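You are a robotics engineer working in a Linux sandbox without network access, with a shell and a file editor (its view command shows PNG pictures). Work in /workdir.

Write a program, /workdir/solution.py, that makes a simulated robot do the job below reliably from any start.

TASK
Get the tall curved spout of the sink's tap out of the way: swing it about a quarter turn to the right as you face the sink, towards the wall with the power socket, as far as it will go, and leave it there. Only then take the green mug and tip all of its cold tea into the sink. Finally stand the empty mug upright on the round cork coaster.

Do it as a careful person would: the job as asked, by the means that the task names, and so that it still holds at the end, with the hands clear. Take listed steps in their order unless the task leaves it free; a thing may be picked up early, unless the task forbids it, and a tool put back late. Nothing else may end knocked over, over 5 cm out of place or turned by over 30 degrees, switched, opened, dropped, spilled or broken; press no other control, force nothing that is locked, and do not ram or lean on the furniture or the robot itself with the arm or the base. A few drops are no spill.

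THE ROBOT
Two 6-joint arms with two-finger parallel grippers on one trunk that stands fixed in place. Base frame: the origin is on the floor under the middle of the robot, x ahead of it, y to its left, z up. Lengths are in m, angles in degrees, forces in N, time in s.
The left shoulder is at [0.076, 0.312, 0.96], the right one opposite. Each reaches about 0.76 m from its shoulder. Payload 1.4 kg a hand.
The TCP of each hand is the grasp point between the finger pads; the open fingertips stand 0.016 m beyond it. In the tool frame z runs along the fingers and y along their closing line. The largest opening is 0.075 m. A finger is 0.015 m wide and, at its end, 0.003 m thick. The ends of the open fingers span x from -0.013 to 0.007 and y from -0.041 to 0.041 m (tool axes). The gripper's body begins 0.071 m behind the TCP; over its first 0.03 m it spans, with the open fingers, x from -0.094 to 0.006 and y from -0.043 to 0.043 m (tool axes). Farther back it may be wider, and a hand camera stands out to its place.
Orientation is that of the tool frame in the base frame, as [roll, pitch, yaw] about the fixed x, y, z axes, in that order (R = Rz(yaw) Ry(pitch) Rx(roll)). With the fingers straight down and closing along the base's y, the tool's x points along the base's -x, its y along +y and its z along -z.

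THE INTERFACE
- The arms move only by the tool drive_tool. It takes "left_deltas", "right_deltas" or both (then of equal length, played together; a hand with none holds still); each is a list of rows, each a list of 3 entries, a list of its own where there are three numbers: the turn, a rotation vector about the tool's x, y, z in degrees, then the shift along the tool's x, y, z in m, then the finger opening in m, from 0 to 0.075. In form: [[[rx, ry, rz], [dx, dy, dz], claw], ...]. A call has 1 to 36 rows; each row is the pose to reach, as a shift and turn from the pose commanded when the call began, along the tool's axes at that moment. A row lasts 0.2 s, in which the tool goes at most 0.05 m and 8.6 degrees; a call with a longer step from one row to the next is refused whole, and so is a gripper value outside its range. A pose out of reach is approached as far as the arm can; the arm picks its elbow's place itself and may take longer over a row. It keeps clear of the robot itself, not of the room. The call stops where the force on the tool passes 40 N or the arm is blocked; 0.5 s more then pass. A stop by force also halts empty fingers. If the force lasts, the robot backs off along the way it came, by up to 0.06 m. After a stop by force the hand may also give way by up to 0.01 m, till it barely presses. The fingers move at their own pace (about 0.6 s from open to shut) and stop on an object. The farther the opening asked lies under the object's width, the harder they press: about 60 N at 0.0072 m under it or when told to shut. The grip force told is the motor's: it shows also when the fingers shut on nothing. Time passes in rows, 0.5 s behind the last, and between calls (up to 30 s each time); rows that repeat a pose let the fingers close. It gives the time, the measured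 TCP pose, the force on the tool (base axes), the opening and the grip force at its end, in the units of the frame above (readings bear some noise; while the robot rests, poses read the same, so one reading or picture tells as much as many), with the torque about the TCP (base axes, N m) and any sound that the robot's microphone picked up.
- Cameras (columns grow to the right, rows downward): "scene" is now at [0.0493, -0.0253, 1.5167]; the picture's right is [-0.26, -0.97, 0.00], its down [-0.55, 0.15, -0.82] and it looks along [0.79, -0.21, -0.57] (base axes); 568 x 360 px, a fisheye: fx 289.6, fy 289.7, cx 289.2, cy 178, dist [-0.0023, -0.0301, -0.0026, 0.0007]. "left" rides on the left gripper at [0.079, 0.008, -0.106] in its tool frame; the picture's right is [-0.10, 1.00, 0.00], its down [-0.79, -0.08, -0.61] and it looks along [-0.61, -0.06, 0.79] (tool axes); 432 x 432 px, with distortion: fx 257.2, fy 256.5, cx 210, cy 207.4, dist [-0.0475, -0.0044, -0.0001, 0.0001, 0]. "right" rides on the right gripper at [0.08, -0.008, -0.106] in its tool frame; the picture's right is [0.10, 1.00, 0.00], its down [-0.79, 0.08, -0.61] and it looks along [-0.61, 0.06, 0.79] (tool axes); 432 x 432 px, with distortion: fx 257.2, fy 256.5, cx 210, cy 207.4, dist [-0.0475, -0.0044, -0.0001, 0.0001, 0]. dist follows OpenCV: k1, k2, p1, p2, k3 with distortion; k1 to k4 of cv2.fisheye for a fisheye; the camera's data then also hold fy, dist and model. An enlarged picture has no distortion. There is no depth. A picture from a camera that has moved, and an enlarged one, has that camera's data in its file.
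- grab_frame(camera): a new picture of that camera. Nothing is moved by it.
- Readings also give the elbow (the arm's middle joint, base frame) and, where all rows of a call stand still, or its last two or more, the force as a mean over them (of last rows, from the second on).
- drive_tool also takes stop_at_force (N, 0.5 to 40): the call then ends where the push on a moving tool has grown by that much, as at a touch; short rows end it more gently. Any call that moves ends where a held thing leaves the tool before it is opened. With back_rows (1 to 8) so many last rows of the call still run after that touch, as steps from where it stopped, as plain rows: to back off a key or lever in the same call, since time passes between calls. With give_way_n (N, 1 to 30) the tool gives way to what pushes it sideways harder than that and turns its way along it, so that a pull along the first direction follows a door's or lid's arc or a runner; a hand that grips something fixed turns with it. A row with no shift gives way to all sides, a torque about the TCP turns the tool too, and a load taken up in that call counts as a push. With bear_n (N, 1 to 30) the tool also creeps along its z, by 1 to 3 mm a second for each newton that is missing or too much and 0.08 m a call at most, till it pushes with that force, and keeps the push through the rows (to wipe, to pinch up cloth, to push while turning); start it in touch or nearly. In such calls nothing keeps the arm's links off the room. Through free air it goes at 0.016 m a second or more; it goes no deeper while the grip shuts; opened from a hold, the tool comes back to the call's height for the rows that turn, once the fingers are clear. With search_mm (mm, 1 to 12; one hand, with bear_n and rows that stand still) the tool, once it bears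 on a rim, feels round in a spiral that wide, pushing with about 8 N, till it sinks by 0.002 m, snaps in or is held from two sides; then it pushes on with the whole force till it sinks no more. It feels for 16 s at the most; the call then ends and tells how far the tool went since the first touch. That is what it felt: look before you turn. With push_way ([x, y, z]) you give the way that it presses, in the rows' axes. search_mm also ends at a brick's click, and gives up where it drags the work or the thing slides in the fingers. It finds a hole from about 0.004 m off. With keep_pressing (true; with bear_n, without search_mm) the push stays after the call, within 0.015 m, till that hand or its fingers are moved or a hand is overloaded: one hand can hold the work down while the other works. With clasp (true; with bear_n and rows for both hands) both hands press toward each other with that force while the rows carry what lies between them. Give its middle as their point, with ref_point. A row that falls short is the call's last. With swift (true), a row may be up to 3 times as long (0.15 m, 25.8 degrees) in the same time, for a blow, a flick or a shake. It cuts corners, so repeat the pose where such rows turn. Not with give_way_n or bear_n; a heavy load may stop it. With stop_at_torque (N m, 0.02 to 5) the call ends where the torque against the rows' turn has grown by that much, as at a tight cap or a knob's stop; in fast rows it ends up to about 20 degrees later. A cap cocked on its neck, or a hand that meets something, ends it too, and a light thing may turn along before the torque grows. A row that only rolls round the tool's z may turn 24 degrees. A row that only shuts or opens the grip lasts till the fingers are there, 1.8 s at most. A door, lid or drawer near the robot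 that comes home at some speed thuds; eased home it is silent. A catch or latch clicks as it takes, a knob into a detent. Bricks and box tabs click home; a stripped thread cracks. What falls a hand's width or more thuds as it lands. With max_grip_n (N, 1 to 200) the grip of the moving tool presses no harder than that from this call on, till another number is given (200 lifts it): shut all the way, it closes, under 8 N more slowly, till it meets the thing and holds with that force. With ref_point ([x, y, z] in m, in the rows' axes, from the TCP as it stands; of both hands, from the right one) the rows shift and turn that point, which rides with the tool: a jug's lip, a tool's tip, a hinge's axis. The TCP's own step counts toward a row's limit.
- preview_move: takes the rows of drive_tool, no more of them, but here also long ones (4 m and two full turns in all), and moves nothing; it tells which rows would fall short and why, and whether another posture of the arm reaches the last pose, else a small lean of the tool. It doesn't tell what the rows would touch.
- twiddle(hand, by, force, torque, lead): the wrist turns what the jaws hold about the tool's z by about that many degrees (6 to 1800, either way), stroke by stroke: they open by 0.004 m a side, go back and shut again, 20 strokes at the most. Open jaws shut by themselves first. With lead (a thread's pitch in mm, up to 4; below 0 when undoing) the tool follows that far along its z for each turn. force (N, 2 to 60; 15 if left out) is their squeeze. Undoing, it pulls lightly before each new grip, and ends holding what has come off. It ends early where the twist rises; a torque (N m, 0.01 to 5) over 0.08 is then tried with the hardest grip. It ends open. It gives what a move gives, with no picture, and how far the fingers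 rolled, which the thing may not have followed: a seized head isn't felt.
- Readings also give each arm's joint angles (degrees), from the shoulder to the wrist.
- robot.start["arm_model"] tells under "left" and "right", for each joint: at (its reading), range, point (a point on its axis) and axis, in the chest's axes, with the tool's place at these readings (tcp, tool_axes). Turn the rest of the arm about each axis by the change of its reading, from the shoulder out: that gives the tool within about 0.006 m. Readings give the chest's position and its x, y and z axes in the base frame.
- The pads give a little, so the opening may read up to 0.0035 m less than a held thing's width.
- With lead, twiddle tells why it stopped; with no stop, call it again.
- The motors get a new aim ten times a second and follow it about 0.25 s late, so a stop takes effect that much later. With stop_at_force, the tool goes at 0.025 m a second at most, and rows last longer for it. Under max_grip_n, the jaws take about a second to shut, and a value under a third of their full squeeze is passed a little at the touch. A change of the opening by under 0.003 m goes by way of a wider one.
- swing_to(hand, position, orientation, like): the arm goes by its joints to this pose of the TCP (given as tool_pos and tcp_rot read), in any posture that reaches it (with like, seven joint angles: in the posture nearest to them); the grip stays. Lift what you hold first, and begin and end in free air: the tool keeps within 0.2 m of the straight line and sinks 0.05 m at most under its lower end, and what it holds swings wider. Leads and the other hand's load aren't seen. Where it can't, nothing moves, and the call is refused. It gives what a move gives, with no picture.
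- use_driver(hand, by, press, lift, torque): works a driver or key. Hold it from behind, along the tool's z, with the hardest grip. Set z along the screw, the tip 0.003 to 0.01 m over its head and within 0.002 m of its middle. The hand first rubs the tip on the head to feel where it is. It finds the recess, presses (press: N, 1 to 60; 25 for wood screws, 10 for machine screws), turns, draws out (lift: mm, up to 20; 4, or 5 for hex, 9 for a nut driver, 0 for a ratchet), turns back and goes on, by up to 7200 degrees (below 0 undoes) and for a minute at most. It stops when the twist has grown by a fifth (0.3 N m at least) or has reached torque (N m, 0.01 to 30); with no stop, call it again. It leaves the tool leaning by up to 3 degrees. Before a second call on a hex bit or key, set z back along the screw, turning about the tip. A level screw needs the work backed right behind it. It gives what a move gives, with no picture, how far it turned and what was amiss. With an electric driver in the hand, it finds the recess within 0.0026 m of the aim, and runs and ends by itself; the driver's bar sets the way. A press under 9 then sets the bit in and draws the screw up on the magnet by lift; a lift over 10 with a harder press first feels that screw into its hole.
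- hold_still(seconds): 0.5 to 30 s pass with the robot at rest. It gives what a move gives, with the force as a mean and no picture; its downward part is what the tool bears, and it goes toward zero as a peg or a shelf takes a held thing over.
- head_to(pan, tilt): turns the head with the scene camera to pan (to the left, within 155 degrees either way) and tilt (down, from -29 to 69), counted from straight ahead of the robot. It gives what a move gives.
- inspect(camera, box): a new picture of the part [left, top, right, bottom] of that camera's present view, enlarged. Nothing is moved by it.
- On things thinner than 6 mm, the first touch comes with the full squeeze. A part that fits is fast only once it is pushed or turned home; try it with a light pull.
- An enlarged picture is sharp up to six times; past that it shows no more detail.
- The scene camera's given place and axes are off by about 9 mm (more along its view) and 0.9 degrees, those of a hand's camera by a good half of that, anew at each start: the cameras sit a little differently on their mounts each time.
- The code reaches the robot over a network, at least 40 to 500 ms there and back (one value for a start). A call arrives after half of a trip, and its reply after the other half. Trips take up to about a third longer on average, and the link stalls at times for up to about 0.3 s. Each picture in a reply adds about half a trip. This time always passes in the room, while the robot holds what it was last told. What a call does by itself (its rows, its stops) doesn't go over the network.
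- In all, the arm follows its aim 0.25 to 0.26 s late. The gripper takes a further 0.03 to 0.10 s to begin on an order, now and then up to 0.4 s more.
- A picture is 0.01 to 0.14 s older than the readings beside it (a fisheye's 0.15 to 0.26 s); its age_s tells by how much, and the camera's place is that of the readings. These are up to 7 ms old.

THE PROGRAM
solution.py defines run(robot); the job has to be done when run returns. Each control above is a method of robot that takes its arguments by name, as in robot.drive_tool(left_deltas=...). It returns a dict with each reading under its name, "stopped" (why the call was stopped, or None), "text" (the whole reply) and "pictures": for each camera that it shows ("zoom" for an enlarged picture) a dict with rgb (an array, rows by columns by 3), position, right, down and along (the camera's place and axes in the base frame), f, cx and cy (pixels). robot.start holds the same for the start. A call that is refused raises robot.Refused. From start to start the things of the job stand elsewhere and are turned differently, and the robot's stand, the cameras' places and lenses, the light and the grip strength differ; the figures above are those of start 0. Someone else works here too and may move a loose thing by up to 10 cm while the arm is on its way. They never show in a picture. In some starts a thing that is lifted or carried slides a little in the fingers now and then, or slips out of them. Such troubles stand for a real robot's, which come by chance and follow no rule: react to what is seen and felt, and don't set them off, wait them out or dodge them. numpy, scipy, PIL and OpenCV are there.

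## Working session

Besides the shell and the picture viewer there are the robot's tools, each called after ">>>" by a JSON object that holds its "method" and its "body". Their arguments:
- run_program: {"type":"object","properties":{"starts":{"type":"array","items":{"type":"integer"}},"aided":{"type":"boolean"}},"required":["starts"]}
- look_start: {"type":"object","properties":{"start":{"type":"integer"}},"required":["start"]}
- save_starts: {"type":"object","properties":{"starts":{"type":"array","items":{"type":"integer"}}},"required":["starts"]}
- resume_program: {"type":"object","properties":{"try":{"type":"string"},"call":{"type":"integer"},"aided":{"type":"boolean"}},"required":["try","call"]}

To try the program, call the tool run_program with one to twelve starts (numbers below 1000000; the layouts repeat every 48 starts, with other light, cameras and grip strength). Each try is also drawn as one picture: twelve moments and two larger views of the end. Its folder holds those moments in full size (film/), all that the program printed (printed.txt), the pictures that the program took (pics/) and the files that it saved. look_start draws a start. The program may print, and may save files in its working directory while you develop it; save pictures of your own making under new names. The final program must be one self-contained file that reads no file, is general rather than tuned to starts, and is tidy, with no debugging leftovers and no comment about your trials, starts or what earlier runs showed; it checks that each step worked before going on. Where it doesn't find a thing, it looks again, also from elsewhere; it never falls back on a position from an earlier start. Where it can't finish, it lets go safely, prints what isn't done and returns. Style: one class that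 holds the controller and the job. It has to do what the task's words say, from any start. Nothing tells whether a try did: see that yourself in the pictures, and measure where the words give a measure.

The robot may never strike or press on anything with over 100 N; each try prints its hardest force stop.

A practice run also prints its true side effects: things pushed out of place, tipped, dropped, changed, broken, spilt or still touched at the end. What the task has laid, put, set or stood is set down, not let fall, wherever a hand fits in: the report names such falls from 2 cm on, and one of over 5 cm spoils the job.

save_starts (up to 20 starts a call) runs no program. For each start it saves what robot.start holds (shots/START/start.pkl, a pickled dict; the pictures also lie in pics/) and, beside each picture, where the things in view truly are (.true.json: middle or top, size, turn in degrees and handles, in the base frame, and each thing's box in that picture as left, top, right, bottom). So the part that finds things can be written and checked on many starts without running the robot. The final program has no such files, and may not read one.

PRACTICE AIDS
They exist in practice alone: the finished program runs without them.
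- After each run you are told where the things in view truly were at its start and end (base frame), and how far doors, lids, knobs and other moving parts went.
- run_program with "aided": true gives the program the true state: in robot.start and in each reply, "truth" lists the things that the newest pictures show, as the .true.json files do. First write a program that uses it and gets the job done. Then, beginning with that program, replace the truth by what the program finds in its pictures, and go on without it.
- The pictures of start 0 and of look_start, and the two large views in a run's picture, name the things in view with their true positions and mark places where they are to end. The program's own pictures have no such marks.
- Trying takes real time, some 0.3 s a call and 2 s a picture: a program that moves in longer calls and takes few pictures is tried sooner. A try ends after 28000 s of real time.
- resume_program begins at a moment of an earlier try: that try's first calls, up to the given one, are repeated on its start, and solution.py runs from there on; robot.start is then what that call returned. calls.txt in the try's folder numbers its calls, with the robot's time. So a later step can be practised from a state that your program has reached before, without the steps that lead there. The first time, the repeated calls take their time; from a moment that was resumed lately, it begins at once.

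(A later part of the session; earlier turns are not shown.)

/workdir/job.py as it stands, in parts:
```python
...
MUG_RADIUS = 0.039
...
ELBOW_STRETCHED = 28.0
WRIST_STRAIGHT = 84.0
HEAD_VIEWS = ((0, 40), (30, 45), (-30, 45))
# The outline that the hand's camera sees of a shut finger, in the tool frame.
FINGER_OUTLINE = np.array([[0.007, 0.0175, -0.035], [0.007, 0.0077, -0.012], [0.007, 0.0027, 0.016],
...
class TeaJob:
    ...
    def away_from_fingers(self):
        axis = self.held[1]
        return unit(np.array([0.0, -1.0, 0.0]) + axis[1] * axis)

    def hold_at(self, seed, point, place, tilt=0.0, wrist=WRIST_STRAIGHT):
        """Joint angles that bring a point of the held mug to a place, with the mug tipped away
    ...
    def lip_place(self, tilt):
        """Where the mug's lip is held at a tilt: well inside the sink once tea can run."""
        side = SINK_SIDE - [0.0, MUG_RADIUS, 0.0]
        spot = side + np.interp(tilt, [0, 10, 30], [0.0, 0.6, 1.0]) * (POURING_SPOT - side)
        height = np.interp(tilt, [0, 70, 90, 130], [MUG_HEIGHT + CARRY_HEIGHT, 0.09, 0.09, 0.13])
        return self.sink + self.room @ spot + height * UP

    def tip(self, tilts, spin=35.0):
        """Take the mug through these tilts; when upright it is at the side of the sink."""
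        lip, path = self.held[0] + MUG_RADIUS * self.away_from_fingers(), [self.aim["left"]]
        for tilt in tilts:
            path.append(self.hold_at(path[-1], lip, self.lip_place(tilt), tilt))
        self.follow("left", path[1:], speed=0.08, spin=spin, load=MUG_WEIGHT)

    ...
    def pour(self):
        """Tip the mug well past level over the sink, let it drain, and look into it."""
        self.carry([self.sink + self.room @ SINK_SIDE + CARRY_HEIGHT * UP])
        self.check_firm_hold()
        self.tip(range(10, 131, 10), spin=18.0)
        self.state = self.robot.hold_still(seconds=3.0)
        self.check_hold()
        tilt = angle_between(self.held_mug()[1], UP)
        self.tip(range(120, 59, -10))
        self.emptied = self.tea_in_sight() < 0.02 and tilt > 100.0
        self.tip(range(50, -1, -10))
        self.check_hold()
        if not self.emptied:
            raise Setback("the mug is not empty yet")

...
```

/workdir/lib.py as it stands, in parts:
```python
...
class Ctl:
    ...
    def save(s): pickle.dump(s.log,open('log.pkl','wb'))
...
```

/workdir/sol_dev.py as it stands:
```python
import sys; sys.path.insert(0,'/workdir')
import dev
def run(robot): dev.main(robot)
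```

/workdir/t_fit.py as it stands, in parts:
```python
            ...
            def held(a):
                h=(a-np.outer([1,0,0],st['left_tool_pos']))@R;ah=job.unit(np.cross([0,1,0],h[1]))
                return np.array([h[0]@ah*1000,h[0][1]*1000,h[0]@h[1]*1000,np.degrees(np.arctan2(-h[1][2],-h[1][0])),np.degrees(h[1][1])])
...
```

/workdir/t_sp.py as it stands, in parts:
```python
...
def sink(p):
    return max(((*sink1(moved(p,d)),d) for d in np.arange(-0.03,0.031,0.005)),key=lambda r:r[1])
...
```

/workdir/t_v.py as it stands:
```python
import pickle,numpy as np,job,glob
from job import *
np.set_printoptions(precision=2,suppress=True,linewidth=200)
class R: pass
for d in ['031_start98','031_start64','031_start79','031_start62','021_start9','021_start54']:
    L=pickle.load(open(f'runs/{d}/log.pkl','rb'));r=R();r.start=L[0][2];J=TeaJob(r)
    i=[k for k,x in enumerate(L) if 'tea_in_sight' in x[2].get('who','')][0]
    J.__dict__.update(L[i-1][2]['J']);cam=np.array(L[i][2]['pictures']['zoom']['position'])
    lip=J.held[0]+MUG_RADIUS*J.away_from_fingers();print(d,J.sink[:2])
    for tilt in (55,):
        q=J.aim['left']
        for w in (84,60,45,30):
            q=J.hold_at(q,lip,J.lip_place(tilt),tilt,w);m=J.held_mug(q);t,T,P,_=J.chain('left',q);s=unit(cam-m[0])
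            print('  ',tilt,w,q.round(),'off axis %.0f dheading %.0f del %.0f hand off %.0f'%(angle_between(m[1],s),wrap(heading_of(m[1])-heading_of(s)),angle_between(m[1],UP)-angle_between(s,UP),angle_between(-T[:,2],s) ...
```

```bash
cd /workdir && python3 t_v.py; cat dev.py; cat summ.py; cat tr.sh
```

```text
031_start98 [ 0.63 -0.17]
   55 84 [ 34.  48.  48.  21.  84. -66.] off axis 13 dheading 14 del 6 hand off 31 [0.44 0.04 1.17] [0.62 0.14 1.04]
   55 60 [ 31.  55.  34.  31.  63. -78.] off axis 7 dheading -5 del 6 hand off 46 [0.47 0.06 1.18] [0.69 0.11 1.04]
   55 45 [ 30.  55.  34.  31.  60. -79.] off axis 9 dheading -8 del 6 hand off 48 [0.47 0.06 1.18] [0.7  0.1  1.04]
   55 30 [ 30.  55.  34.  31.  58. -81.] off axis 11 dheading -10 del 7 hand off 50 [0.48 0.06 1.18] [0.7  0.1  1.04]
031_start64 [ 0.7  -0.02]
   55 84 [ 19.  45.  50.  23.  84. -69.] off axis 8 dheading 10 del 2 hand off 31 [0.49 0.15 1.19] [0.64 0.29 1.05]
   55 60 [ 15.  52.  36.  34.  60. -83.] off axis 11 dheading -13 del 2 hand off 49 [0.51 0.18 1.19] [0.72 0.28 1.05]
   55 45 [ 15.  53.  34.  35.  57. -85.] off axis 14 dheading -16 del 3 hand off 52 [0.52 0.18 1.19] [0.73 0.27 1.05]
   55 30 [ 14.  53.  34.  35.  55. -86.] off axis 15 dheading -19 del 3 hand off 53 [0.52 0.18 1.19] [0.73 0.27 1.05]
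031_start79 [0.65 0.04]
   55 84 [ 15.  24.  87.   2.  84. -66.] off axis 13 dheading 16 del 4 hand off 35 [0.42 0.2  1.17] [0.56 0.35 1.04]
   55 60 [ 10.  27.  81.   8.  60. -77.] off axis 5 dheading -5 del 4 hand off 51 [0.45 0.23 1.17] [0.64 0.34 1.04]
   55 45 [  8.  33.  71.  19.  45. -87.] off axis 15 dheading -19 del 4 hand off 62 [0.47 0.24 1.18] [0.69 0.32 1.04]
   55 30 [   6.   46.   45.   47.   31. -107.] off axis 28 dheading -35 del 4 hand off 75 [0.51 0.25 1.2 ] [0.74 0.29 1.04]
031_start62 [ 0.65 -0.07]
   55 84 [ 25.  31.  81.  -1.  84. -65.] off axis 16 dheading 19 del 5 hand off 36 [0.43 0.13 1.15] [0.59 0.25 1.02]
   55 60 [ 20.  35.  73.   5.  60. -75.] off axis 5 dheading -1 del 5 hand off 51 [0.46 0.15 1.15] [0.67 0.23 1.02]
   55 45 [ 18.  41.  62.  17.  45. -85.] off axis 13 dheading -15 del 5 hand off 62 [0.49 0.16 1.16] [0.72 0.2  1.02]
   55 30 [  16.   55.   34.   43.   32. -100.] off axis 23 dheading -29 del 6 hand off 72 [0.52 0.17 1.17] [0.76 0.17 1.02]
021_start9 [ 0.7  -0.23]
   55 84 [ 36.  62.  34.   1.  89. -65.] off axis 20 dheading 15 del 15 hand off 39 [0.47 0.   1.12] [0.67 0.09 1.02]
   55 60 [ 36.  62.  34.   1.  87. -66.] off axis 19 dheading 13 del 15 hand off 40 [0.47 0.01 1.12] [0.67 0.09 1.02]
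   55 45 [ 35.  62.  34.   0.  86. -66.] off axis 19 dheading 12 del 16 hand off 40 [0.47 0.01 1.12] [0.68 0.09 1.02]
   55 30 [ 35.  62.  34.   0.  84. -66.] off axis 18 dheading 11 del 16 hand off 41 [0.47 0.01 1.12] [0.68 0.08 1.02]
021_start54 [ 0.66 -0.27]
   55 84 [ 41.  62.  34.   6.  86. -71.] off axis 18 dheading 6 del 17 hand off 38 [ 0.44 -0.03  1.12] [0.65 0.03 1.02]
   55 60 [ 41.  62.  34.   6.  84. -72.] off axis 17 dheading 4 del 17 hand off 39 [ 0.44 -0.03  1.12] [0.66 0.03 1.03]
   55 45 [ 40.  62.  34.   6.  82. -72.] off axis 17 dheading 3 del 17 hand off 40 [ 0.44 -0.03  1.12] [0.66 0.03 1.03]
   55 30 [ 40.  62.  34.   6.  80. -73.] off axis 17 dheading 2 del 17 hand off 41 [ 0.44 -0.02  1.12] [0.67 0.03 1.03]
import copy,sys,pickle,traceback,time,numpy as np
import job
np.set_printoptions(precision=3,suppress=True,linewidth=200)
SKIP=('run','w','drive','follow','main','persist','empty_and_stand_mug','g','slide','attempt')
def true_mug(known):
    m=known.get('mug')
    return None if m is None else np.array(m['centre'])-0.019*job.level(float(m['yaw']))
class Proxy:
    def __init__(s,rb):
        s.rb=rb;s.start=rb.start;s.Refused=rb.Refused;s.log=[('start',{},s.strip(rb.start))];s.last=rb.start;s.out=open('trace.txt','w');s.known={}
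        s.upd(rb.start)
    def upd(s,r):
        for t in r.get('truth',[]):
            if t['name']=='coaster' and 'top' not in t: continue
            if t['name']!='mug' or t['centre'][1]>-0.45: s.known[t['name']]=t
    def strip(s,r):
        r=dict(r);r['pictures']={k:{a:b for a,b in p.items() if a!='rgb'} for k,p in r.get('pictures',{}).items()};return r
    def say(s,*a): print(*a,file=s.out,flush=True)
    def __getattr__(s,n):
        f=getattr(s.rb,n)
        def g(**kw):
            who='<'.join(x.name for x in traceback.extract_stack()[-2::-1] if x.filename.endswith(('job.py','dev.py')) and x.name not in SKIP)
            s.log[-1][2]['J']=copy.deepcopy({k:v for k,v in s.J.__dict__.items() if k not in('robot','state','scene','arms','amiss') and not callable(v)})
            try: r=f(**kw)
            except s.Refused as e: s.say('REFUSED',n,who,e);raise
            s.last=r;s.upd(r);q=s.strip(r);q['who']=who;q['known']=dict(s.known);q['mount']=s.J.mount;q['hand_mount']=s.J.hand_mount;s.log.append((n,kw,q))
            if n in('drive_tool',):
                h=kw.get('hand') or ('left' if 'left_deltas' in kw else 'right')
                ex=[l for l in r['text'].split('\n') if not l.startswith(('left_','right_','chest','head','time_s','truth')) and 'joints allow' not in l and 'stops so far' not in l and not (r['stopped'] and r['stopped'] in l)]
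                m=s.known.get('mug',{})
                s.say(len(s.log)-1,who,h[0],np.array(r[h+'_tool_pos']),'w',round(r[h+'_width']*1000,1),'q',np.delete(np.round(r[h+'_joint angles']),2).astype(int),*((s.known.get('tap spout',{}).get('now'),) if 'spout' in who else (true_mug(s.known),m.get('tilt'))) if s.known else '',r['stopped'] or '',ex or '')
            return r
        return g
def mugs(m): return f"{m[0].round(3)} lean{np.degrees(m[1][:2]).round()} h{job.heading_of(m[2]):.0f}"
def trace(J,px,names):
    for n in names:
        O=J if hasattr(J,n) else job
        def mk(n,f):
            def w(*a,**k):
                r=f(*a,**k);i=len(px.log)-1
                if n=='note_hold':
                    h=J.held;ah=job.unit(np.cross([0,1,0],h[1]))
                    px.say('   held ahead %.0f left %.0f depth %.1f pitch %.0f side %.0f'%(h[0]@ah*1000,h[0][1]*1000,h[0]@h[1]*1000,np.degrees(np.arctan2(-h[1][2],-h[1][0])),np.degrees(h[1][1])))
                elif n=='drive': px.say('      err',((J.tool_pose(a[0])[0]-J.chain(a[0],J.aim[a[0]])[0])*1000).round().astype(int))
                elif n=='fit_mug':
                    px.log[-1][2].setdefault('fits',[]).append((np.array(a[1]),a[2],np.array(r[0]),r[1]));px.say('  ',i,'fit',mugs(r[0]),'m%.2f'%r[1])
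                elif n=='sight_coaster': px.say('  ',i,n,r[1].round(3),'droop',round(J.droop,3))
                elif n=='find_hand_mount': px.say('  ',i,n,J.hand_mount[1])
                elif n=='find_mug': px.say('  ',i,n,mugs(r),'foot',job.mug_foot(r),'true',true_mug(px.known),px.known.get('mug',{}).get('yaw'))
                else: px.say('  ',i,n,np.round(r,3) if isinstance(r,(float,np.floating,np.ndarray)) else r)
                return r
            return w
        setattr(O,n,mk(n,getattr(O,n)))
def main(robot,cls=job.TeaJob):
    px=Proxy(robot);J=px.J=cls(px)
    job.Setback.__init__=lambda s,m:(Exception.__init__(s,m),px.say('SETBACK',m))[0]
    trace(J,px,['drive','fit_mug','find_mug','match_coaster','note_hold','find_spout','find_sink','tea_in_sight','sight_coaster','push_spout','find_hand_mount'])
    try: J.run()
    finally: pickle.dump(px.log,open('log.pkl','wb'))
def resume(robot,run,call,then):
    import logs
    L=pickle.load(open(logs.folder(run)+'/log.pkl','rb'));st=robot.start
    px=Proxy(robot);px.start=L[0][2];J=px.J=job.TeaJob(px);J.__dict__.update(L[call][2]['J'])
    J.state=st if 'left_tool_pos' in st else [r for _,_,r in L[:call+1] if 'left_tool_pos' in r][-1]
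    px.known=dict(L[call][2]['known'])
    job.Setback.__init__=lambda s,m:(Exception.__init__(s,m),px.say('SETBACK',m))[0]
    trace(J,px,['drive','fit_mug','find_mug','match_coaster','note_hold','find_spout','find_sink','tea_in_sight','sight_coaster','push_spout','find_hand_mount'])
    try: then(J,px)
    finally: pickle.dump(px.log,open('log.pkl','wb'))
import sys,glob,re
from logs import *
import job,dev
for d in sorted(glob.glob(f'runs/{int(sys.argv[1]):03d}_*'),key=lambda d:int(d.split('start')[1])):
    s=d.split('start')[1];T=open(d+'/trace.txt').read();L=pickle.load(open(d+'/log.pkl','rb'));K=L[-1][2]['known']
    off=((dev.true_mug(K)-K['coaster']['top'])*1000).round()[:2] if 'mug' in K else ''
    print(s,'calls',len(L),'off',off,'spout',K['tap spout'].get('now'),re.findall(r'(?:find_spout|\d push_spout) ([\d.]+|True|False)\n',T),'tea',re.findall(r'tea_in_sight (\S+)',T),'sight',[' '.join(str(round(float(x)*1000)) for x in m.split()[:2]) for m in re.findall(r'sight_coaster \[(.*)\]',T)])
    print('    held',' '.join(f'{float(a):.0f}/{b}' for a,b in re.findall(r'depth (\S+) pitch (\S+)',T)))
    for m in re.findall(r'((?:SETBACK|REFUSED).*)',T): print('    ',m[:150])
#!/bin/bash
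sed -z 's/\n      err/ err/g' /workdir/runs/$(printf %03d $((10#$1)))_start${2:-*}/trace.txt | sed -E 's/ +/ /g; s/\[ /[/g; s/ \]/]/g'
```

```bash
cd /workdir && python3 - <<'EOF'
s=open('job.py').read()
s=s.replace('''WRIST_STRAIGHT = 84.0
''','''WRIST_STRAIGHT = 84.0
WRIST_ASIDE = 55.0  # the hand no longer hides the inside of the tipped mug from the head
''')
s=s.replace('''    def tip(self, tilts, spin=35.0):
        """Take the mug through these tilts; when upright it is at the side of the sink."""
        lip, path = self.held[0] + MUG_RADIUS * self.away_from_fingers(), [self.aim["left"]]
        for tilt in tilts:
            path.append(self.hold_at(path[-1], lip, self.lip_place(tilt), tilt))
''','''    def tip(self, tilts, spin=35.0, wrist_midway=WRIST_STRAIGHT):
        """Take the mug through these tilts; when upright it is at the side of the sink."""
        lip, path = self.held[0] + MUG_RADIUS * self.away_from_fingers(), [self.aim["left"]]
        for tilt in tilts:
            wrist = np.interp(tilt, [0, 60, 120], [WRIST_STRAIGHT, wrist_midway, WRIST_STRAIGHT])
            path.append(self.hold_at(path[-1], lip, self.lip_place(tilt), tilt, wrist))
''')
s=s.replace('''        self.tip(range(120, 59, -10))
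''','''        self.tip(range(125, 54, -10), wrist_midway=WRIST_ASIDE)
''').replace('''        self.tip(range(50, -1, -10))
''','''        self.tip(range(50, -1, -10), wrist_midway=WRIST_ASIDE)
''')
open('job.py','w').write(s)
EOF
awk 'length>100' job.py; python3 -c "import job"; cp sol_dev.py solution.py
```

```text
(no output)
```

>>> {"method": "run_program", "body": {"starts": [98,64,57,54,79,62], "aided": true}}

```text
start 98: the program ran to its end; ended at 133 s after 70 calls; force stops 0; side effects: none; picture: runs/039_start98/film.png
truly, at the start (base frame, m): tap spout middle [0.811, -0.137, 1.182], turned to -30.0 degrees (shut 0.0, open 60.0); mug middle [0.451, 0.184, 0.957], turned 166.0 degrees; sink bowl middle [0.644, -0.176, 0.752], turned -90.0 degrees; coaster top [0.608, 0.256, 0.916], turned 177.0 degrees; kitchen scale tare button middle [0.442, 0.525, 0.929], slid to -0.0 (shut 0.0, open 0.002); sponge middle [0.448, 0.38, 0.926]; kitchen scale middle [0.528, 0.58, 0.919], turned -90.0 degrees; tap lever middle [0.878, -0.235, 0.982], turned to -0.0 degrees (shut 0.0, open 40.0); top service counter drawer middle [0.575, 0.493, 0.779], slid to 0.0 (shut 0.0, open 0.475); mug middle [0.488, -0.74, 0.957], turned -120.0 degrees; coaster middle [0.608, 0.256, 0.913], turned 177.0 degrees; tumbler middle [0.659, 0.37, 0.956], turned -90.0 degrees
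truly, at the end (base frame, m): tap spout middle [0.839, -0.243, 1.182], turned to 60.0 degrees (shut 0.0, open 60.0); mug middle [0.589, 0.258, 0.963], turned 176.0 degrees; sink bowl middle [0.644, -0.176, 0.752], turned -90.0 degrees; sponge middle [0.448, 0.38, 0.926]; kitchen scale middle [0.528, 0.58, 0.919], turned -90.0 degrees; mug middle [0.488, -0.74, 0.957], turned -120.0 degrees
truly, parts that move: tap spout turns from 0 (shut) to 60 (open) degrees: -30 at the start, -30 to 60 on the way, 60 at the end; kitchen scale tare button slides from 0 (shut) to 2 (open) mm: -0 at the start, -0 to -0 on the way, -0 at the end; tap lever turns from 0 (shut) to 40 (open) degrees: -0 at the start, -0 to -0 on the way, -0 at the end; top service counter drawer slides from 0 (shut) to 475 (open) mm: 0 at the start, 0 to 0 on the way, 0 at the end; spray bottle trigger turns from 0 (shut) to 20 (open) degrees: -0 at the start, -0 to -0 on the way, -0 at the end; second service counter drawer slides from 0 (shut) to 475 (open) mm: 0 at the start, 0 to 0 on the way, 0 at the end

start 64: the program ran to its end; ended at 180 s after 94 calls; force stops 0; side effects: none; picture: runs/039_start64/film.png
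truly, at the start (base frame, m): tap spout middle [0.861, 0.013, 1.182], turned to -30.0 degrees (shut 0.0, open 60.0); mug middle [0.511, 0.358, 0.957], turned 66.0 degrees; sink bowl middle [0.695, -0.026, 0.752], turned -90.0 degrees; coaster top [0.678, 0.4, 0.916], turned -75.0 degrees; sponge middle [0.498, 0.53, 0.926]; mug middle [0.538, -0.59, 0.957], turned -120.0 degrees; coaster middle [0.678, 0.4, 0.913], turned -75.0 degrees
truly, at the end (base frame, m): tap spout middle [0.889, -0.093, 1.182], turned to 60.0 degrees (shut 0.0, open 60.0); mug middle [0.684, 0.417, 0.963], turned 71.0 degrees; sink bowl middle [0.695, -0.026, 0.752], turned -90.0 degrees; coaster top [0.678, 0.4, 0.916], turned -75.0 degrees; sponge middle [0.498, 0.53, 0.926]; mug middle [0.538, -0.59, 0.957], turned -120.0 degrees; teapot lid middle [0.557, -0.794, 1.039], turned -100.0 degrees; teapot middle [0.558, -0.79, 0.969], turned -100.0 degrees; kitchen scale middle [0.578, 0.73, 0.919], turned -90.0 degrees
truly, parts that move: tap spout turns from 0 (shut) to 60 (open) degrees: -30 at the start, -30 to 60 on the way, 60 at the end; kitchen scale tare button slides from 0 (shut) to 2 (open) mm: -0 at the start, -0 to -0 on the way, -0 at the end; tap lever turns from 0 (shut) to 40 (open) degrees: -0 at the start, -0 to -0 on the way, -0 at the end; top service counter drawer slides from 0 (shut) to 475 (open) mm: 0 at the start, 0 to 0 on the way, 0 at the end; second service counter drawer slides from 0 (shut) to 475 (open) mm: 0 at the start, 0 to 0 on the way, 0 at the end; spray bottle trigger turns from 0 (shut) to 20 (open) degrees: -0 at the start, -0 to -0 on the way, -0 at the end

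start 57: the program ran to its end; ended at 172 s after 83 calls; force stops 0; side effects: none; picture: runs/039_start57/film.png
truly, at the start (base frame, m): tap spout middle [0.861, -0.187, 1.182], turned to -30.0 degrees (shut 0.0, open 60.0); mug middle [0.463, 0.185, 0.957], turned 130.0 degrees; sink bowl middle [0.695, -0.226, 0.752], turned -90.0 degrees; coaster top [0.653, 0.112, 0.916], turned 83.0 degrees; sponge middle [0.498, 0.33, 0.926]; kitchen scale tare button middle [0.492, 0.475, 0.929], slid to -0.0 (shut 0.0, open 0.002); kitchen scale middle [0.578, 0.53, 0.919], turned -90.0 degrees; top service counter drawer middle [0.625, 0.443, 0.779], slid to 0.0 (shut 0.0, open 0.475); coaster middle [0.653, 0.112, 0.913], turned 83.0 degrees; tumbler middle [0.721, 0.32, 0.956], turned -90.0 degrees; second service counter drawer middle [0.625, 0.443, 0.635], slid to 0.0 (shut 0.0, open 0.475)
truly, at the end (base frame, m): tap spout middle [0.889, -0.293, 1.182], turned to 60.0 degrees (shut 0.0, open 60.0); mug middle [0.636, 0.12, 0.963], turned 149.0 degrees; sink bowl middle [0.695, -0.226, 0.752], turned -90.0 degrees; coaster top [0.653, 0.112, 0.916], turned 83.0 degrees; sponge middle [0.498, 0.33, 0.926]; kitchen scale middle [0.578, 0.53, 0.919], turned -90.0 degrees; mug middle [0.538, -0.79, 0.957], turned -120.0 degrees
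truly, parts that move: tap spout turns from 0 (shut) to 60 (open) degrees: -30 at the start, -30 to 60 on the way, 60 at the end; kitchen scale tare button slides from 0 (shut) to 2 (open) mm: -0 at the start, -0 to -0 on the way, -0 at the end; top service counter drawer slides from 0 (shut) to 475 (open) mm: 0 at the start, 0 to 0 on the way, 0 at the end; second service counter drawer slides from 0 (shut) to 475 (open) mm: 0 at the start, 0 to 0 on the way, 0 at the end; tap lever turns from 0 (shut) to 40 (open) degrees: -0 at the start, -0 to -0 on the way, -0 at the end

start 54: the program ran to its end; ended at 132 s after 72 calls; force stops 0; side effects: none; picture: runs/039_start54/film.png
truly, at the start (base frame, m): tap spout middle [0.811, -0.237, 1.182], turned to -30.0 degrees (shut 0.0, open 60.0); mug middle [0.414, 0.067, 0.957], turned 87.0 degrees; sink bowl middle [0.644, -0.276, 0.752], turned -90.0 degrees; coaster top [0.69, 0.067, 0.916], turned 68.0 degrees; kitchen scale tare button middle [0.442, 0.425, 0.929], slid to -0.0 (shut 0.0, open 0.002); sponge middle [0.448, 0.28, 0.926]; kitchen scale middle [0.528, 0.48, 0.919], turned -90.0 degrees; tap lever middle [0.878, -0.335, 0.982], turned to -0.0 degrees (shut 0.0, open 40.0); coaster middle [0.69, 0.067, 0.913], turned 68.0 degrees; sink stopper middle [0.872, -0.086, 0.926], turned -90.0 degrees; top service counter drawer middle [0.575, 0.393, 0.779], slid to 0.0 (shut 0.0, open 0.475)
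truly, at the end (base frame, m): tap spout middle [0.839, -0.343, 1.182], turned to 60.0 degrees (shut 0.0, open 60.0); mug middle [0.684, 0.072, 0.963], turned 164.0 degrees; sink bowl middle [0.644, -0.276, 0.752], turned -90.0 degrees; coaster top [0.69, 0.067, 0.916], turned 67.0 degrees; kitchen scale middle [0.528, 0.48, 0.919], turned -90.0 degrees; sponge middle [0.448, 0.28, 0.926]; mug middle [0.488, -0.84, 0.957], turned -120.0 degrees
truly, parts that move: tap spout turns from 0 (shut) to 60 (open) degrees: -30 at the start, -30 to 60 on the way, 60 at the end; kitchen scale tare button slides from 0 (shut) to 2 (open) mm: -0 at the start, -0 to -0 on the way, -0 at the end; tap lever turns from 0 (shut) to 40 (open) degrees: -0 at the start, -0 to -0 on the way, -0 at the end; top service counter drawer slides from 0 (shut) to 475 (open) mm: 0 at the start, 0 to 0 on the way, 0 at the end

start 79: the program ran to its end; ended at 176 s after 96 calls; force stops 0; side effects: none; picture: runs/039_start79/film.png
truly, at the start (base frame, m): tap spout middle [0.811, 0.063, 1.182], turned to -30.0 degrees (shut 0.0, open 60.0); mug middle [0.451, 0.354, 0.957], turned 59.0 degrees; sink bowl middle [0.644, 0.024, 0.752], turned -90.0 degrees; coaster top [0.689, 0.385, 0.916], turned -71.0 degrees; mug middle [0.488, -0.54, 0.957], turned -120.0 degrees; sponge middle [0.448, 0.58, 0.926]; teapot middle [0.508, -0.74, 0.969], turned -100.0 degrees; teapot lid middle [0.507, -0.744, 1.039], turned -100.0 degrees; tumbler middle [0.628, 0.528, 0.956], turned -90.0 degrees; coaster middle [0.689, 0.385, 0.913], turned -71.0 degrees
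truly, at the end (base frame, m): tap spout middle [0.839, -0.043, 1.182], turned to 60.0 degrees (shut 0.0, open 60.0); mug middle [0.693, 0.401, 0.963], turned 67.0 degrees; sink bowl middle [0.644, 0.024, 0.752], turned -90.0 degrees; coaster top [0.689, 0.385, 0.916], turned -72.0 degrees; sponge middle [0.448, 0.58, 0.926]; mug middle [0.488, -0.54, 0.957], turned -120.0 degrees; teapot lid middle [0.507, -0.744, 1.039], turned -100.0 degrees; teapot middle [0.508, -0.74, 0.969], turned -100.0 degrees; tumbler middle [0.628, 0.528, 0.956], turned -90.0 degrees; kitchen scale middle [0.528, 0.78, 0.919], turned -90.0 degrees
truly, parts that move: tap spout turns from 0 (shut) to 60 (open) degrees: -30 at the start, -30 to 60 on the way, 60 at the end; kitchen scale tare button slides from 0 (shut) to 2 (open) mm: -0 at the start, -0 to -0 on the way, -0 at the end; tap lever turns from 0 (shut) to 40 (open) degrees: -0 at the start, -0 to -0 on the way, -0 at the end; top service counter drawer slides from 0 (shut) to 475 (open) mm: 0 at the start, 0 to 0 on the way, 0 at the end

start 62: the program ran to its end; ended at 195 s after 85 calls; force stops 0; side effects: none; picture: runs/039_start62/film.png
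truly, at the start (base frame, m): tap spout middle [0.811, -0.037, 1.182], turned to -30.0 degrees (shut 0.0, open 60.0); mug middle [0.412, 0.306, 0.957], turned -132.0 degrees; sink bowl middle [0.644, -0.076, 0.752], turned -90.0 degrees; coaster top [0.745, 0.292, 0.916], turned -36.0 degrees; sponge middle [0.448, 0.48, 0.926]; kitchen scale middle [0.528, 0.68, 0.919], turned -90.0 degrees; tap lever middle [0.878, -0.135, 0.982], turned to -0.0 degrees (shut 0.0, open 40.0); mug middle [0.488, -0.64, 0.957], turned -120.0 degrees; top service counter drawer middle [0.575, 0.593, 0.779], slid to 0.0 (shut 0.0, open 0.475)
truly, at the end (base frame, m): tap spout middle [0.839, -0.143, 1.182], turned to 60.0 degrees (shut 0.0, open 60.0); mug middle [0.731, 0.278, 0.963], turned -123.0 degrees; sink bowl middle [0.644, -0.076, 0.752], turned -90.0 degrees; coaster top [0.745, 0.291, 0.916], turned -36.0 degrees; sponge middle [0.448, 0.48, 0.926]; mug middle [0.488, -0.64, 0.957], turned -120.0 degrees; kitchen scale middle [0.528, 0.68, 0.919], turned -90.0 degrees; teapot lid middle [0.507, -0.844, 1.039], turned -100.0 degrees; teapot middle [0.508, -0.84, 0.969], turned -100.0 degrees
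truly, parts that move: tap spout turns from 0 (shut) to 60 (open) degrees: -30 at the start, -30 to 60 on the way, 60 at the end; tap lever turns from 0 (shut) to 40 (open) degrees: -0 at the start, -0 to -0 on the way, -0 at the end; top service counter drawer slides from 0 (shut) to 475 (open) mm: 0 at the start, 0 to 0 on the way, 0 at the end; kitchen scale tare button slides from 0 (shut) to 2 (open) mm: -0 at the start, -0 to -0 on the way, -0 at the end; second service counter drawer slides from 0 (shut) to 475 (open) mm: 0 at the start, 0 to 0 on the way, 0 at the end
```

```bash
cd /workdir && python3 summ.py 39; cat > t_look.py <<'EOF'
import sys,glob,pickle,numpy as np,cv2
from PIL import Image
tiles=[]
for d in sorted(glob.glob(f'runs/{int(sys.argv[1]):03d}_*')):
    P=sorted(glob.glob(d+'/pics/*.png'));k=''.join(p.split('_')[-1][0] for p in P)
    i=k.rfind('lzllz')+1
    t=np.array(Image.open(P[i]).convert('RGB').resize((360,360)))
    t=np.ascontiguousarray((255*(t/max(t.max(),1))**0.8).astype(np.uint8));cv2.putText(t,d.split('start')[1],(4,18),0,0.6,(255,255,0),2);tiles.append(t)
while len(tiles)%3: tiles.append(0*tiles[0])
Image.fromarray(np.vstack([np.hstack(tiles[i:i+3]) for i in range(0,len(tiles),3)])).save('v/a.png')
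EOF
python3 t_look.py 39
```

```text
54 calls 73 off [12. -0.] spout 60.0 ['150.0', 'True', '240.0'] tea ['0.0'] sight ['-8 -1', '6 -1']
    held 19/38 20/41 18/46 17/46 17/58 11/63 11/63
57 calls 84 off [-1. -2.] spout 60.0 ['150.0', 'True', '240.0', 'True', '240.0'] tea ['0.0'] sight ['2 3', '3 0']
    held 17/39 17/40 16/45 16/45 17/46 16/46 16/46
62 calls 86 off [-4.  3.] spout 60.0 ['151.5', 'False', '178.5', 'True', '240.0'] tea ['0.0'] sight ['-9 4', '8 5', '1 2']
    held 22/40 23/40 23/43 23/43 23/42 22/43 23/44
64 calls 95 off [-0. -1.] spout 60.0 ['150.0', 'False', '175.5', 'False', '237.0', 'True', '237.0'] tea ['0.0'] sight ['-3 1', '5 3']
    held 22/42 22/43 22/46 22/46 24/47 22/47 22/47
79 calls 97 off [-3. -1.] spout 60.0 ['150.0', 'False', '178.5', 'True', '238.5', 'True', '238.5'] tea ['0.0'] sight ['1 4', '3 3']
    held 16/41 16/43 17/43 17/44 18/43 16/44 16/43
98 calls 71 off [-1.  1.] spout 60.0 ['150.0', 'True', '238.5'] tea ['0.0'] sight ['-9 -1', '2 3']
    held 18/46 18/47 18/48 18/51 20/52 18/54 18/55
```

View /workdir/v/a.png

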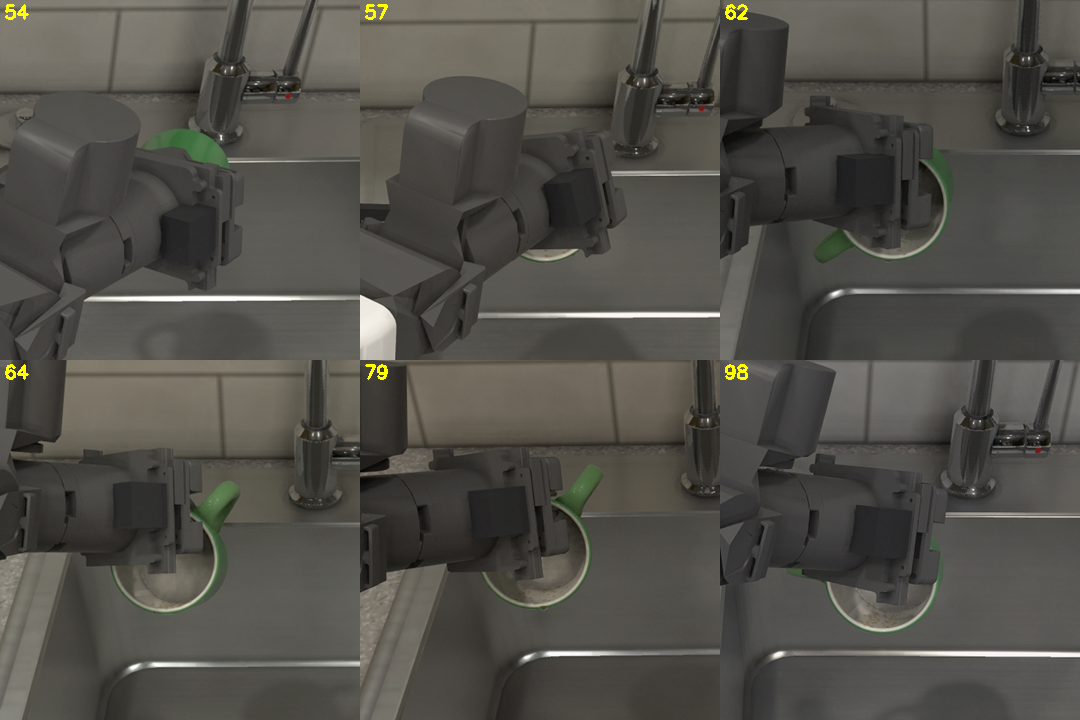

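```bash
cd /workdir && python3 - <<'EOF'
s=open('job.py').read()
s=s.replace("np.interp(tilt, [0, 60, 120], [WRIST","np.interp(tilt, [0, 45, 120], [WRIST")
s=s.replace("self.tip(range(125, 54, -10), wrist","self.tip(range(125, 44, -10), wrist").replace("self.tip(range(50, -1, -10), wrist","self.tip(range(40, -1, -10), wrist")
open('job.py','w').write(s)
EOF
sed -i 's/for tilt in (55,)/for tilt in (45,35)/; s/for w in (84,60,45,30)/for w in (55,)/' t_v.py; python3 t_v.py; python3 summ.py 21 | grep -A1 -E '^(54|9) '
```

```text
031_start98 [ 0.63 -0.17]
   45 55 [ 33.  54.  34.  32.  82. -59.] off axis 11 dheading 14 del -2 hand off 31 [0.46 0.04 1.19] [0.61 0.14 1.03]
   35 55 [ 33.  53.  34.  34.  93. -41.] off axis 21 dheading 26 del -11 hand off 22 [0.45 0.04 1.19] [0.54 0.15 1.  ]
031_start64 [ 0.7  -0.02]
   45 55 [ 18.  52.  34.  35.  80. -63.] off axis 9 dheading 8 del -6 hand off 32 [0.51 0.16 1.2 ] [0.63 0.3  1.04]
   35 55 [ 18.  51.  34.  37.  92. -44.] off axis 20 dheading 21 del -14 hand off 22 [0.5  0.16 1.21] [0.56 0.29 1.02]
031_start79 [0.65 0.04]
   45 55 [  9.  35.  63.  27.  55. -76.] off axis 8 dheading -7 del -7 hand off 53 [0.48 0.23 1.2 ] [0.65 0.34 1.03]
   35 55 [  9.  45.  43.  44.  56. -71.] off axis 17 dheading -4 del -17 hand off 52 [0.5  0.23 1.22] [0.64 0.35 1.02]
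031_start62 [ 0.65 -0.07]
   45 55 [ 19.  44.  54.  25.  55. -74.] off axis 5 dheading -3 del -5 hand off 53 [0.49 0.15 1.18] [0.68 0.23 1.01]
   35 55 [ 19.  53.  34.  41.  58. -66.] off axis 15 dheading 3 del -15 hand off 50 [0.51 0.15 1.2 ] [0.66 0.24 1.  ]
021_start9 [ 0.7  -0.23]
   45 55 [ 36.  62.  34.   1.  93. -54.] off axis 15 dheading 16 del 8 hand off 37 [0.47 0.01 1.12] [0.64 0.09 0.99]
   35 55 [ 35.  61.  34.   4. 100. -39.] off axis 14 dheading 17 del -1 hand off 32 [0.47 0.01 1.13] [0.6  0.08 0.96]
021_start54 [ 0.66 -0.27]
   45 55 [ 41.  61.  34.   6.  89. -61.] off axis 13 dheading 7 del 12 hand off 36 [ 0.44 -0.03  1.12] [0.63 0.04 1.  ]
   35 55 [ 41.  61.  34.   8.  96. -47.] off axis 9 dheading 10 del 5 hand off 32 [ 0.44 -0.02  1.13] [0.59 0.04 0.97]
9 calls 75 off [-4.  4.] spout 60.0 ['150.0', 'True', '240.0'] tea ['0.0'] sight ['5 -8', '-2 6']
    held 16/40 18/42 17/46 17/46 19/48 16/51 16/54
54 calls 70 off [13.  1.] spout 60.0 ['150.0', 'True', '241.5'] tea ['0.0'] sight ['1 2', '5 -3']
    held 13/35 13/35 11/46 10/45 13/55 8/58 5/60
```

>>> {"method": "run_program", "body": {"starts": [64,57,54], "aided": true}}

```text
start 64: the program ran to its end; ended at 182 s after 94 calls; force stops 0; side effects: none; picture: runs/040_start64/film.png
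truly, at the start (base frame, m): tap spout middle [0.861, 0.013, 1.182], turned to -30.0 degrees (shut 0.0, open 60.0); mug middle [0.511, 0.358, 0.957], turned 66.0 degrees; sink bowl middle [0.695, -0.026, 0.752], turned -90.0 degrees; coaster top [0.678, 0.4, 0.916], turned -75.0 degrees; sponge middle [0.498, 0.53, 0.926]; mug middle [0.538, -0.59, 0.957], turned -120.0 degrees; coaster middle [0.678, 0.4, 0.913], turned -75.0 degrees
truly, at the end (base frame, m): tap spout middle [0.889, -0.093, 1.182], turned to 60.0 degrees (shut 0.0, open 60.0); mug middle [0.684, 0.418, 0.963], turned 65.0 degrees; sink bowl middle [0.695, -0.026, 0.752], turned -90.0 degrees; coaster top [0.678, 0.4, 0.916], turned -75.0 degrees; sponge middle [0.498, 0.53, 0.926]; mug middle [0.538, -0.59, 0.957], turned -120.0 degrees; teapot lid middle [0.557, -0.794, 1.039], turned -100.0 degrees; teapot middle [0.558, -0.79, 0.969], turned -100.0 degrees
truly, parts that move: tap spout turns from 0 (shut) to 60 (open) degrees: -30 at the start, -30 to 60 on the way, 60 at the end; kitchen scale tare button slides from 0 (shut) to 2 (open) mm: -0 at the start, -0 to -0 on the way, -0 at the end; tap lever turns from 0 (shut) to 40 (open) degrees: -0 at the start, -0 to -0 on the way, -0 at the end; top service counter drawer slides from 0 (shut) to 475 (open) mm: 0 at the start, 0 to 0 on the way, 0 at the end; second service counter drawer slides from 0 (shut) to 475 (open) mm: 0 at the start, 0 to 0 on the way, 0 at the end; spray bottle trigger turns from 0 (shut) to 20 (open) degrees: -0 at the start, -0 to -0 on the way, -0 at the end

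start 57: the program ran to its end; ended at 269 s after 125 calls; force stops 0; side effects: none; picture: runs/040_start57/film.png
truly, at the start (base frame, m): tap spout middle [0.861, -0.187, 1.182], turned to -30.0 degrees (shut 0.0, open 60.0); mug middle [0.463, 0.185, 0.957], turned 130.0 degrees; sink bowl middle [0.695, -0.226, 0.752], turned -90.0 degrees; coaster top [0.653, 0.112, 0.916], turned 83.0 degrees; sponge middle [0.498, 0.33, 0.926]; kitchen scale tare button middle [0.492, 0.475, 0.929], slid to -0.0 (shut 0.0, open 0.002); kitchen scale middle [0.578, 0.53, 0.919], turned -90.0 degrees; top service counter drawer middle [0.625, 0.443, 0.779], slid to 0.0 (shut 0.0, open 0.475); coaster middle [0.653, 0.112, 0.913], turned 83.0 degrees; tumbler middle [0.721, 0.32, 0.956], turned -90.0 degrees; second service counter drawer middle [0.625, 0.443, 0.635], slid to 0.0 (shut 0.0, open 0.475)
truly, at the end (base frame, m): tap spout middle [0.889, -0.293, 1.182], turned to 60.0 degrees (shut 0.0, open 60.0); mug middle [0.638, 0.122, 0.963], turned 143.0 degrees; sink bowl middle [0.695, -0.226, 0.752], turned -90.0 degrees; coaster top [0.653, 0.112, 0.916], turned 83.0 degrees; sponge middle [0.498, 0.33, 0.926]; kitchen scale middle [0.578, 0.53, 0.919], turned -90.0 degrees; mug middle [0.538, -0.79, 0.957], turned -120.0 degrees
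truly, parts that move: tap spout turns from 0 (shut) to 60 (open) degrees: -30 at the start, -30 to 60 on the way, 60 at the end; kitchen scale tare button slides from 0 (shut) to 2 (open) mm: -0 at the start, -0 to -0 on the way, -0 at the end; top service counter drawer slides from 0 (shut) to 475 (open) mm: 0 at the start, 0 to 0 on the way, 0 at the end; second service counter drawer slides from 0 (shut) to 475 (open) mm: 0 at the start, 0 to 0 on the way, 0 at the end; tap lever turns from 0 (shut) to 40 (open) degrees: -0 at the start, -0 to -0 on the way, -0 at the end
The spout is swung aside as far as the arm reaches, but its stop was not felt.

start 54: the program ran to its end; ended at 132 s after 72 calls; force stops 0; side effects: none; picture: runs/040_start54/film.png
truly, at the start (base frame, m): tap spout middle [0.811, -0.237, 1.182], turned to -30.0 degrees (shut 0.0, open 60.0); mug middle [0.414, 0.067, 0.957], turned 87.0 degrees; sink bowl middle [0.644, -0.276, 0.752], turned -90.0 degrees; coaster top [0.69, 0.067, 0.916], turned 68.0 degrees; kitchen scale tare button middle [0.442, 0.425, 0.929], slid to -0.0 (shut 0.0, open 0.002); sponge middle [0.448, 0.28, 0.926]; kitchen scale middle [0.528, 0.48, 0.919], turned -90.0 degrees; tap lever middle [0.878, -0.335, 0.982], turned to -0.0 degrees (shut 0.0, open 40.0); coaster middle [0.69, 0.067, 0.913], turned 68.0 degrees; sink stopper middle [0.872, -0.086, 0.926], turned -90.0 degrees; top service counter drawer middle [0.575, 0.393, 0.779], slid to 0.0 (shut 0.0, open 0.475)
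truly, at the end (base frame, m): tap spout middle [0.839, -0.343, 1.182], turned to 60.0 degrees (shut 0.0, open 60.0); mug middle [0.68, 0.074, 0.963], turned 164.0 degrees; sink bowl middle [0.644, -0.276, 0.752], turned -90.0 degrees; coaster top [0.69, 0.067, 0.916], turned 68.0 degrees; kitchen scale middle [0.528, 0.48, 0.919], turned -90.0 degrees; sponge middle [0.448, 0.28, 0.926]; mug middle [0.488, -0.84, 0.957], turned -120.0 degrees
truly, parts that move: tap spout turns from 0 (shut) to 60 (open) degrees: -30 at the start, -30 to 60 on the way, 60 at the end; kitchen scale tare button slides from 0 (shut) to 2 (open) mm: -0 at the start, -0 to -0 on the way, -0 at the end; tap lever turns from 0 (shut) to 40 (open) degrees: -0 at the start, -0 to -0 on the way, -0 at the end; top service counter drawer slides from 0 (shut) to 475 (open) mm: 0 at the start, 0 to 0 on the way, 0 at the end
```

```bash
cd /workdir && python3 summ.py 40; python3 t_look.py 40; ./tr.sh 40 57 | grep -E 'spout' | cut -c1-200 | head -80
```

```text
54 calls 73 off [8. 2.] spout 60.0 ['150.0', 'True', '240.0'] tea ['0.0'] sight ['-1 -1', '2 1']
    held 20/38 21/37 19/51 17/54 20/58 15/60 12/63
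57 calls 126 off [ 0. -1.] spout 60.0 ['150.0', 'True', '240.0', '240.0', 'False', '240.0', 'False', '240.0', 'False', '240.0'] tea ['0.0'] sight ['1 -1', '2 0']
    held 18/43 19/45 19/46 18/46 20/46 18/46 19/47
     SETBACK the right arm stopped in row 6 (right hand): the arm was blocked (hand on something outside); the commanded pose is now the measured one
64 calls 95 off [-2.  1.] spout 60.0 ['150.0', 'False', '175.5', 'False', '237.0', 'True', '237.0'] tea ['0.0'] sight ['3 0', '3 2']
    held 22/42 22/43 23/46 23/46 25/47 23/47 23/47
 12 find_spout 150.0
13 push_spout<swing_spout r [0.765 -0.074 1.172] w 0.0 q [20 64 33 -35 100 0] -30.0 err [-7 0 17]
14 push_spout<swing_spout r [0.76 -0.15 1.138] w 0.0 q [12 49 55 -26 90 0] -14.9 err [1 17 -21]
15 push_spout<swing_spout r [0.759 -0.239 1.143] w 0.0 q [5 45 63 -30 91 0] 11.5 err [3 8 -15]
16 push_spout<swing_spout r [0.8 -0.313 1.165] w 0.0 q [-1 60 37 -29 91 0] 36.9 err [-2 7 7]
17 push_spout<swing_spout r [0.807 -0.363 1.152] w 0.0 q [-6 68 29 -31 82 0] 52.6 err [-1 11 4]
18 push_spout<swing_spout r [0.807 -0.365 1.152] w 0.0 q [-7 68 29 -31 82 0] 52.7 err [1 32 5]
19 push_spout<swing_spout r [0.807 -0.373 1.149] w 0.0 q [-8 68 28 -31 80 0] 55.0 err [4 48 2]
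20 push_spout<swing_spout r [0.806 -0.379 1.147] w 0.0 q [-8 68 28 -31 79 1] 56.8 err [7 65 1]
21 push_spout<swing_spout r [0.794 -0.374 1.132] w 0.0 q [-8 60 46 -39 79 1] 60.0 err [3 -2 -14]
22 push_spout<swing_spout r [0.649 -0.368 1.141] w 0.0 q [-10 25 105 -64 78 1] 60.0 err [4 1 -6]
23 park<push_spout<swing_spout r [0.252 -0.526 1.157] w 0.0 q [-50 -20 91 59 90 0] 60.0 err [2 0 -3]
 24 push_spout True
 26 find_spout 240.0
27 push_spout<swing_spout r [0.801 -0.333 1.18] w 75.0 q [-2 68 30 -32 79 -90] 60.0 err [-2 -1 3]
28 push_spout<swing_spout r [0.8 -0.367 1.182] w 75.0 q [-5 69 27 -30 77 -90] 60.0 err [-1 3 6]
29 push_spout<swing_spout r [0.799 -0.377 1.179] w 75.0 q [-6 69 28 -31 74 -90] 60.0 err [0 17 4]
30 push_spout<swing_spout r [0.799 -0.379 1.179] w 75.0 q [-7 69 28 -30 72 -90] 60.0 err [3 38 5]
31 push_spout<swing_spout r [0.798 -0.382 1.179] w 75.2 q [-8 70 28 -31 70 -90] 60.0 err [6 59 6]
32 push_spout<swing_spout r [0.797 -0.378 1.179] w 74.8 q [-8 69 29 -32 66 -89] 60.0 stopped in row 6 (right hand): the arm was blocked (hand on something outside); the commanded pose is now the measu
33 push_spout<swing_spout r [0.782 -0.376 1.182] w 74.8 q [-8 61 44 -39 67 -89] 60.0 err [2 -1 3]
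34 push_spout<swing_spout r [0.643 -0.409 1.173] w 74.8 q [-14 28 102 -65 62 -87] 60.0 err [5 -1 -6]
35 park<push_spout<swing_spout r [0.248 -0.515 1.157] w 74.8 q [-48 -21 91 61 92 2] 60.0 err [-1 11 -3]
 38 find_spout 240.0
39 push_spout<swing_spout r [0.808 -0.333 1.154] w 74.8 q [-1 70 31 -31 80 -90] 60.0 err [2 -2 -14]
40 push_spout<swing_spout r [0.804 -0.368 1.168] w 74.8 q [-5 69 29 -30 77 -90] 60.0 err [0 2 1]
41 push_spout<swing_spout r [0.803 -0.384 1.166] w 74.8 q [-6 70 28 -29 75 -90] 60.0 err [1 10 0]
42 push_spout<swing_spout r [0.802 -0.416 1.156] w 74.8 q [-9 71 28 -29 75 -90] 60.0 err [3 1 -9]
43 push_spout<swing_spout r [0.797 -0.439 1.159] w 74.8 q [-11 70 28 -29 75 -90] 60.0 err [2 1 -5]
44 push_spout<swing_spout r [0.791 -0.46 1.162] w 74.8 q [-13 70 28 -30 74 -90] 60.0 err [1 3 -1]
45 push_spout<swing_spout r [0.787 -0.483 1.158] w 74.8 q [-14 71 28 -29 74 -90] 60.0 err [2 3 -4]
46 push_spout<swing_spout r [0.774 -0.477 1.156] w 74.8 q [-14 62 45 -38 74 -90] 60.0 err [2 -1 -2]
47 push_spout<swing_spout r [0.63 -0.47 1.151] w 74.8 q [-18 28 105 -64 71 -90] 60.0 err [4 1 -7]
48 park<push_spout<swing_spout r [0.253 -0.526 1.157] w 74.8 q [-50 -20 90 59 90 0] 60.0 err [3 0 -3]
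 49 push_spout False
 51 find_spout 240.0
52 push_spout<swing_spout r [0.805 -0.333 1.167] w 74.8 q [-2 69 30 -31 80 -90] 60.0 err [-3 -3 8]
53 push_spout<swing_spout r [0.808 -0.368 1.151] w 74.8 q [-5 71 28 -30 77 -90] 60.0 err [2 2 -6]
54 push_spout<swing_spout r [0.806 -0.391 1.152] w 74.8 q [-7 71 29 -30 76 -90] 60.0 err [2 3 -4]
55 push_spout<swing_spout r [0.804 -0.416 1.141] w 74.8 q [-9 71 30 -30 75 -90] 60.0 err [3 1 -15]
56 push_spout<swing_spout r [0.798 -0.438 1.155] w 74.8 q [-11 71 28 -30 75 -90] 60.0 err [1 2 0]
57 push_spout<swing_spout r [0.794 -0.461 1.152] w 74.8 q [-13 71 28 -30 74 -90] 60.0 err [1 3 -2]
58 push_spout<swing_spout r [0.79 -0.484 1.147] w 74.8 q [-14 71 28 -30 74 -90] 60.0 err [2 2 -6]
59 push_spout<swing_spout r [0.777 -0.478 1.147] w 74.8 q [-14 63 44 -38 74 -90] 60.0 err [2 -1 0]
60 push_spout<swing_spout r [0.634 -0.471 1.14] w 74.8 q [-18 30 105 -65 71 -89] 60.0 err [5 0 -7]
61 park<push_spout<swing_spout r [0.252 -0.527 1.157] w 74.8 q [-50 -20 90 60 90 -1] 60.0 err [2 -1 -3]
 62 push_spout False
 64 find_spout 240.0
65 push_spout<swing_spout r [0.809 -0.333 1.153] w 74.8 q [-2 70 30 -32 80 -90] 60.0 err [-1 -3 1]
66 push_spout<swing_spout r [0.811 -0.367 1.142] w 74.8 q [-5 72 29 -30 77 -90] 60.0 err [2 2 -9]
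67 push_spout<swing_spout r [0.809 -0.388 1.142] w 74.8 q [-7 72 28 -30 76 -90] 60.0 err [3 6 -8]
68 push_spout<swing_spout r [0.808 -0.392 1.142] w 74.7 q [-8 71 29 -30 73 -90] 60.0 err [5 25 -7]
69 push_spout<swing_spout r [0.807 -0.396 1.143] w 74.8 q [-8 72 28 -30 71 -91] 60.0 err [8 44 -5]
70 push_spout<swing_spout r [0.795 -0.466 1.143] w 74.8 q [-13 72 28 -30 74 -91] 60.0 err [1 -2 -5]
71 push_spout<swing_spout r [0.791 -0.485 1.141] w 74.8 q [-14 72 28 -30 74 -90] 60.0 err [2 2 -5]
72 push_spout<swing_spout r [0.778 -0.479 1.138] w 74.8 q [-14 64 45 -38 74 -90] 60.0 err [2 -2 -4]
73 push_spout<swing_spout r [0.634 -0.471 1.135] w 74.8 q [-18 30 106 -65 71 -90] 60.0 err [3 1 -6]
74 park<push_spout<swing_spout r [0.252 -0.527 1.156] w 74.8 q [-50 -20 91 59 90 0] 60.0 err [3 -1 -4]
 75 push_spout False
 77 find_spout 240.0
```

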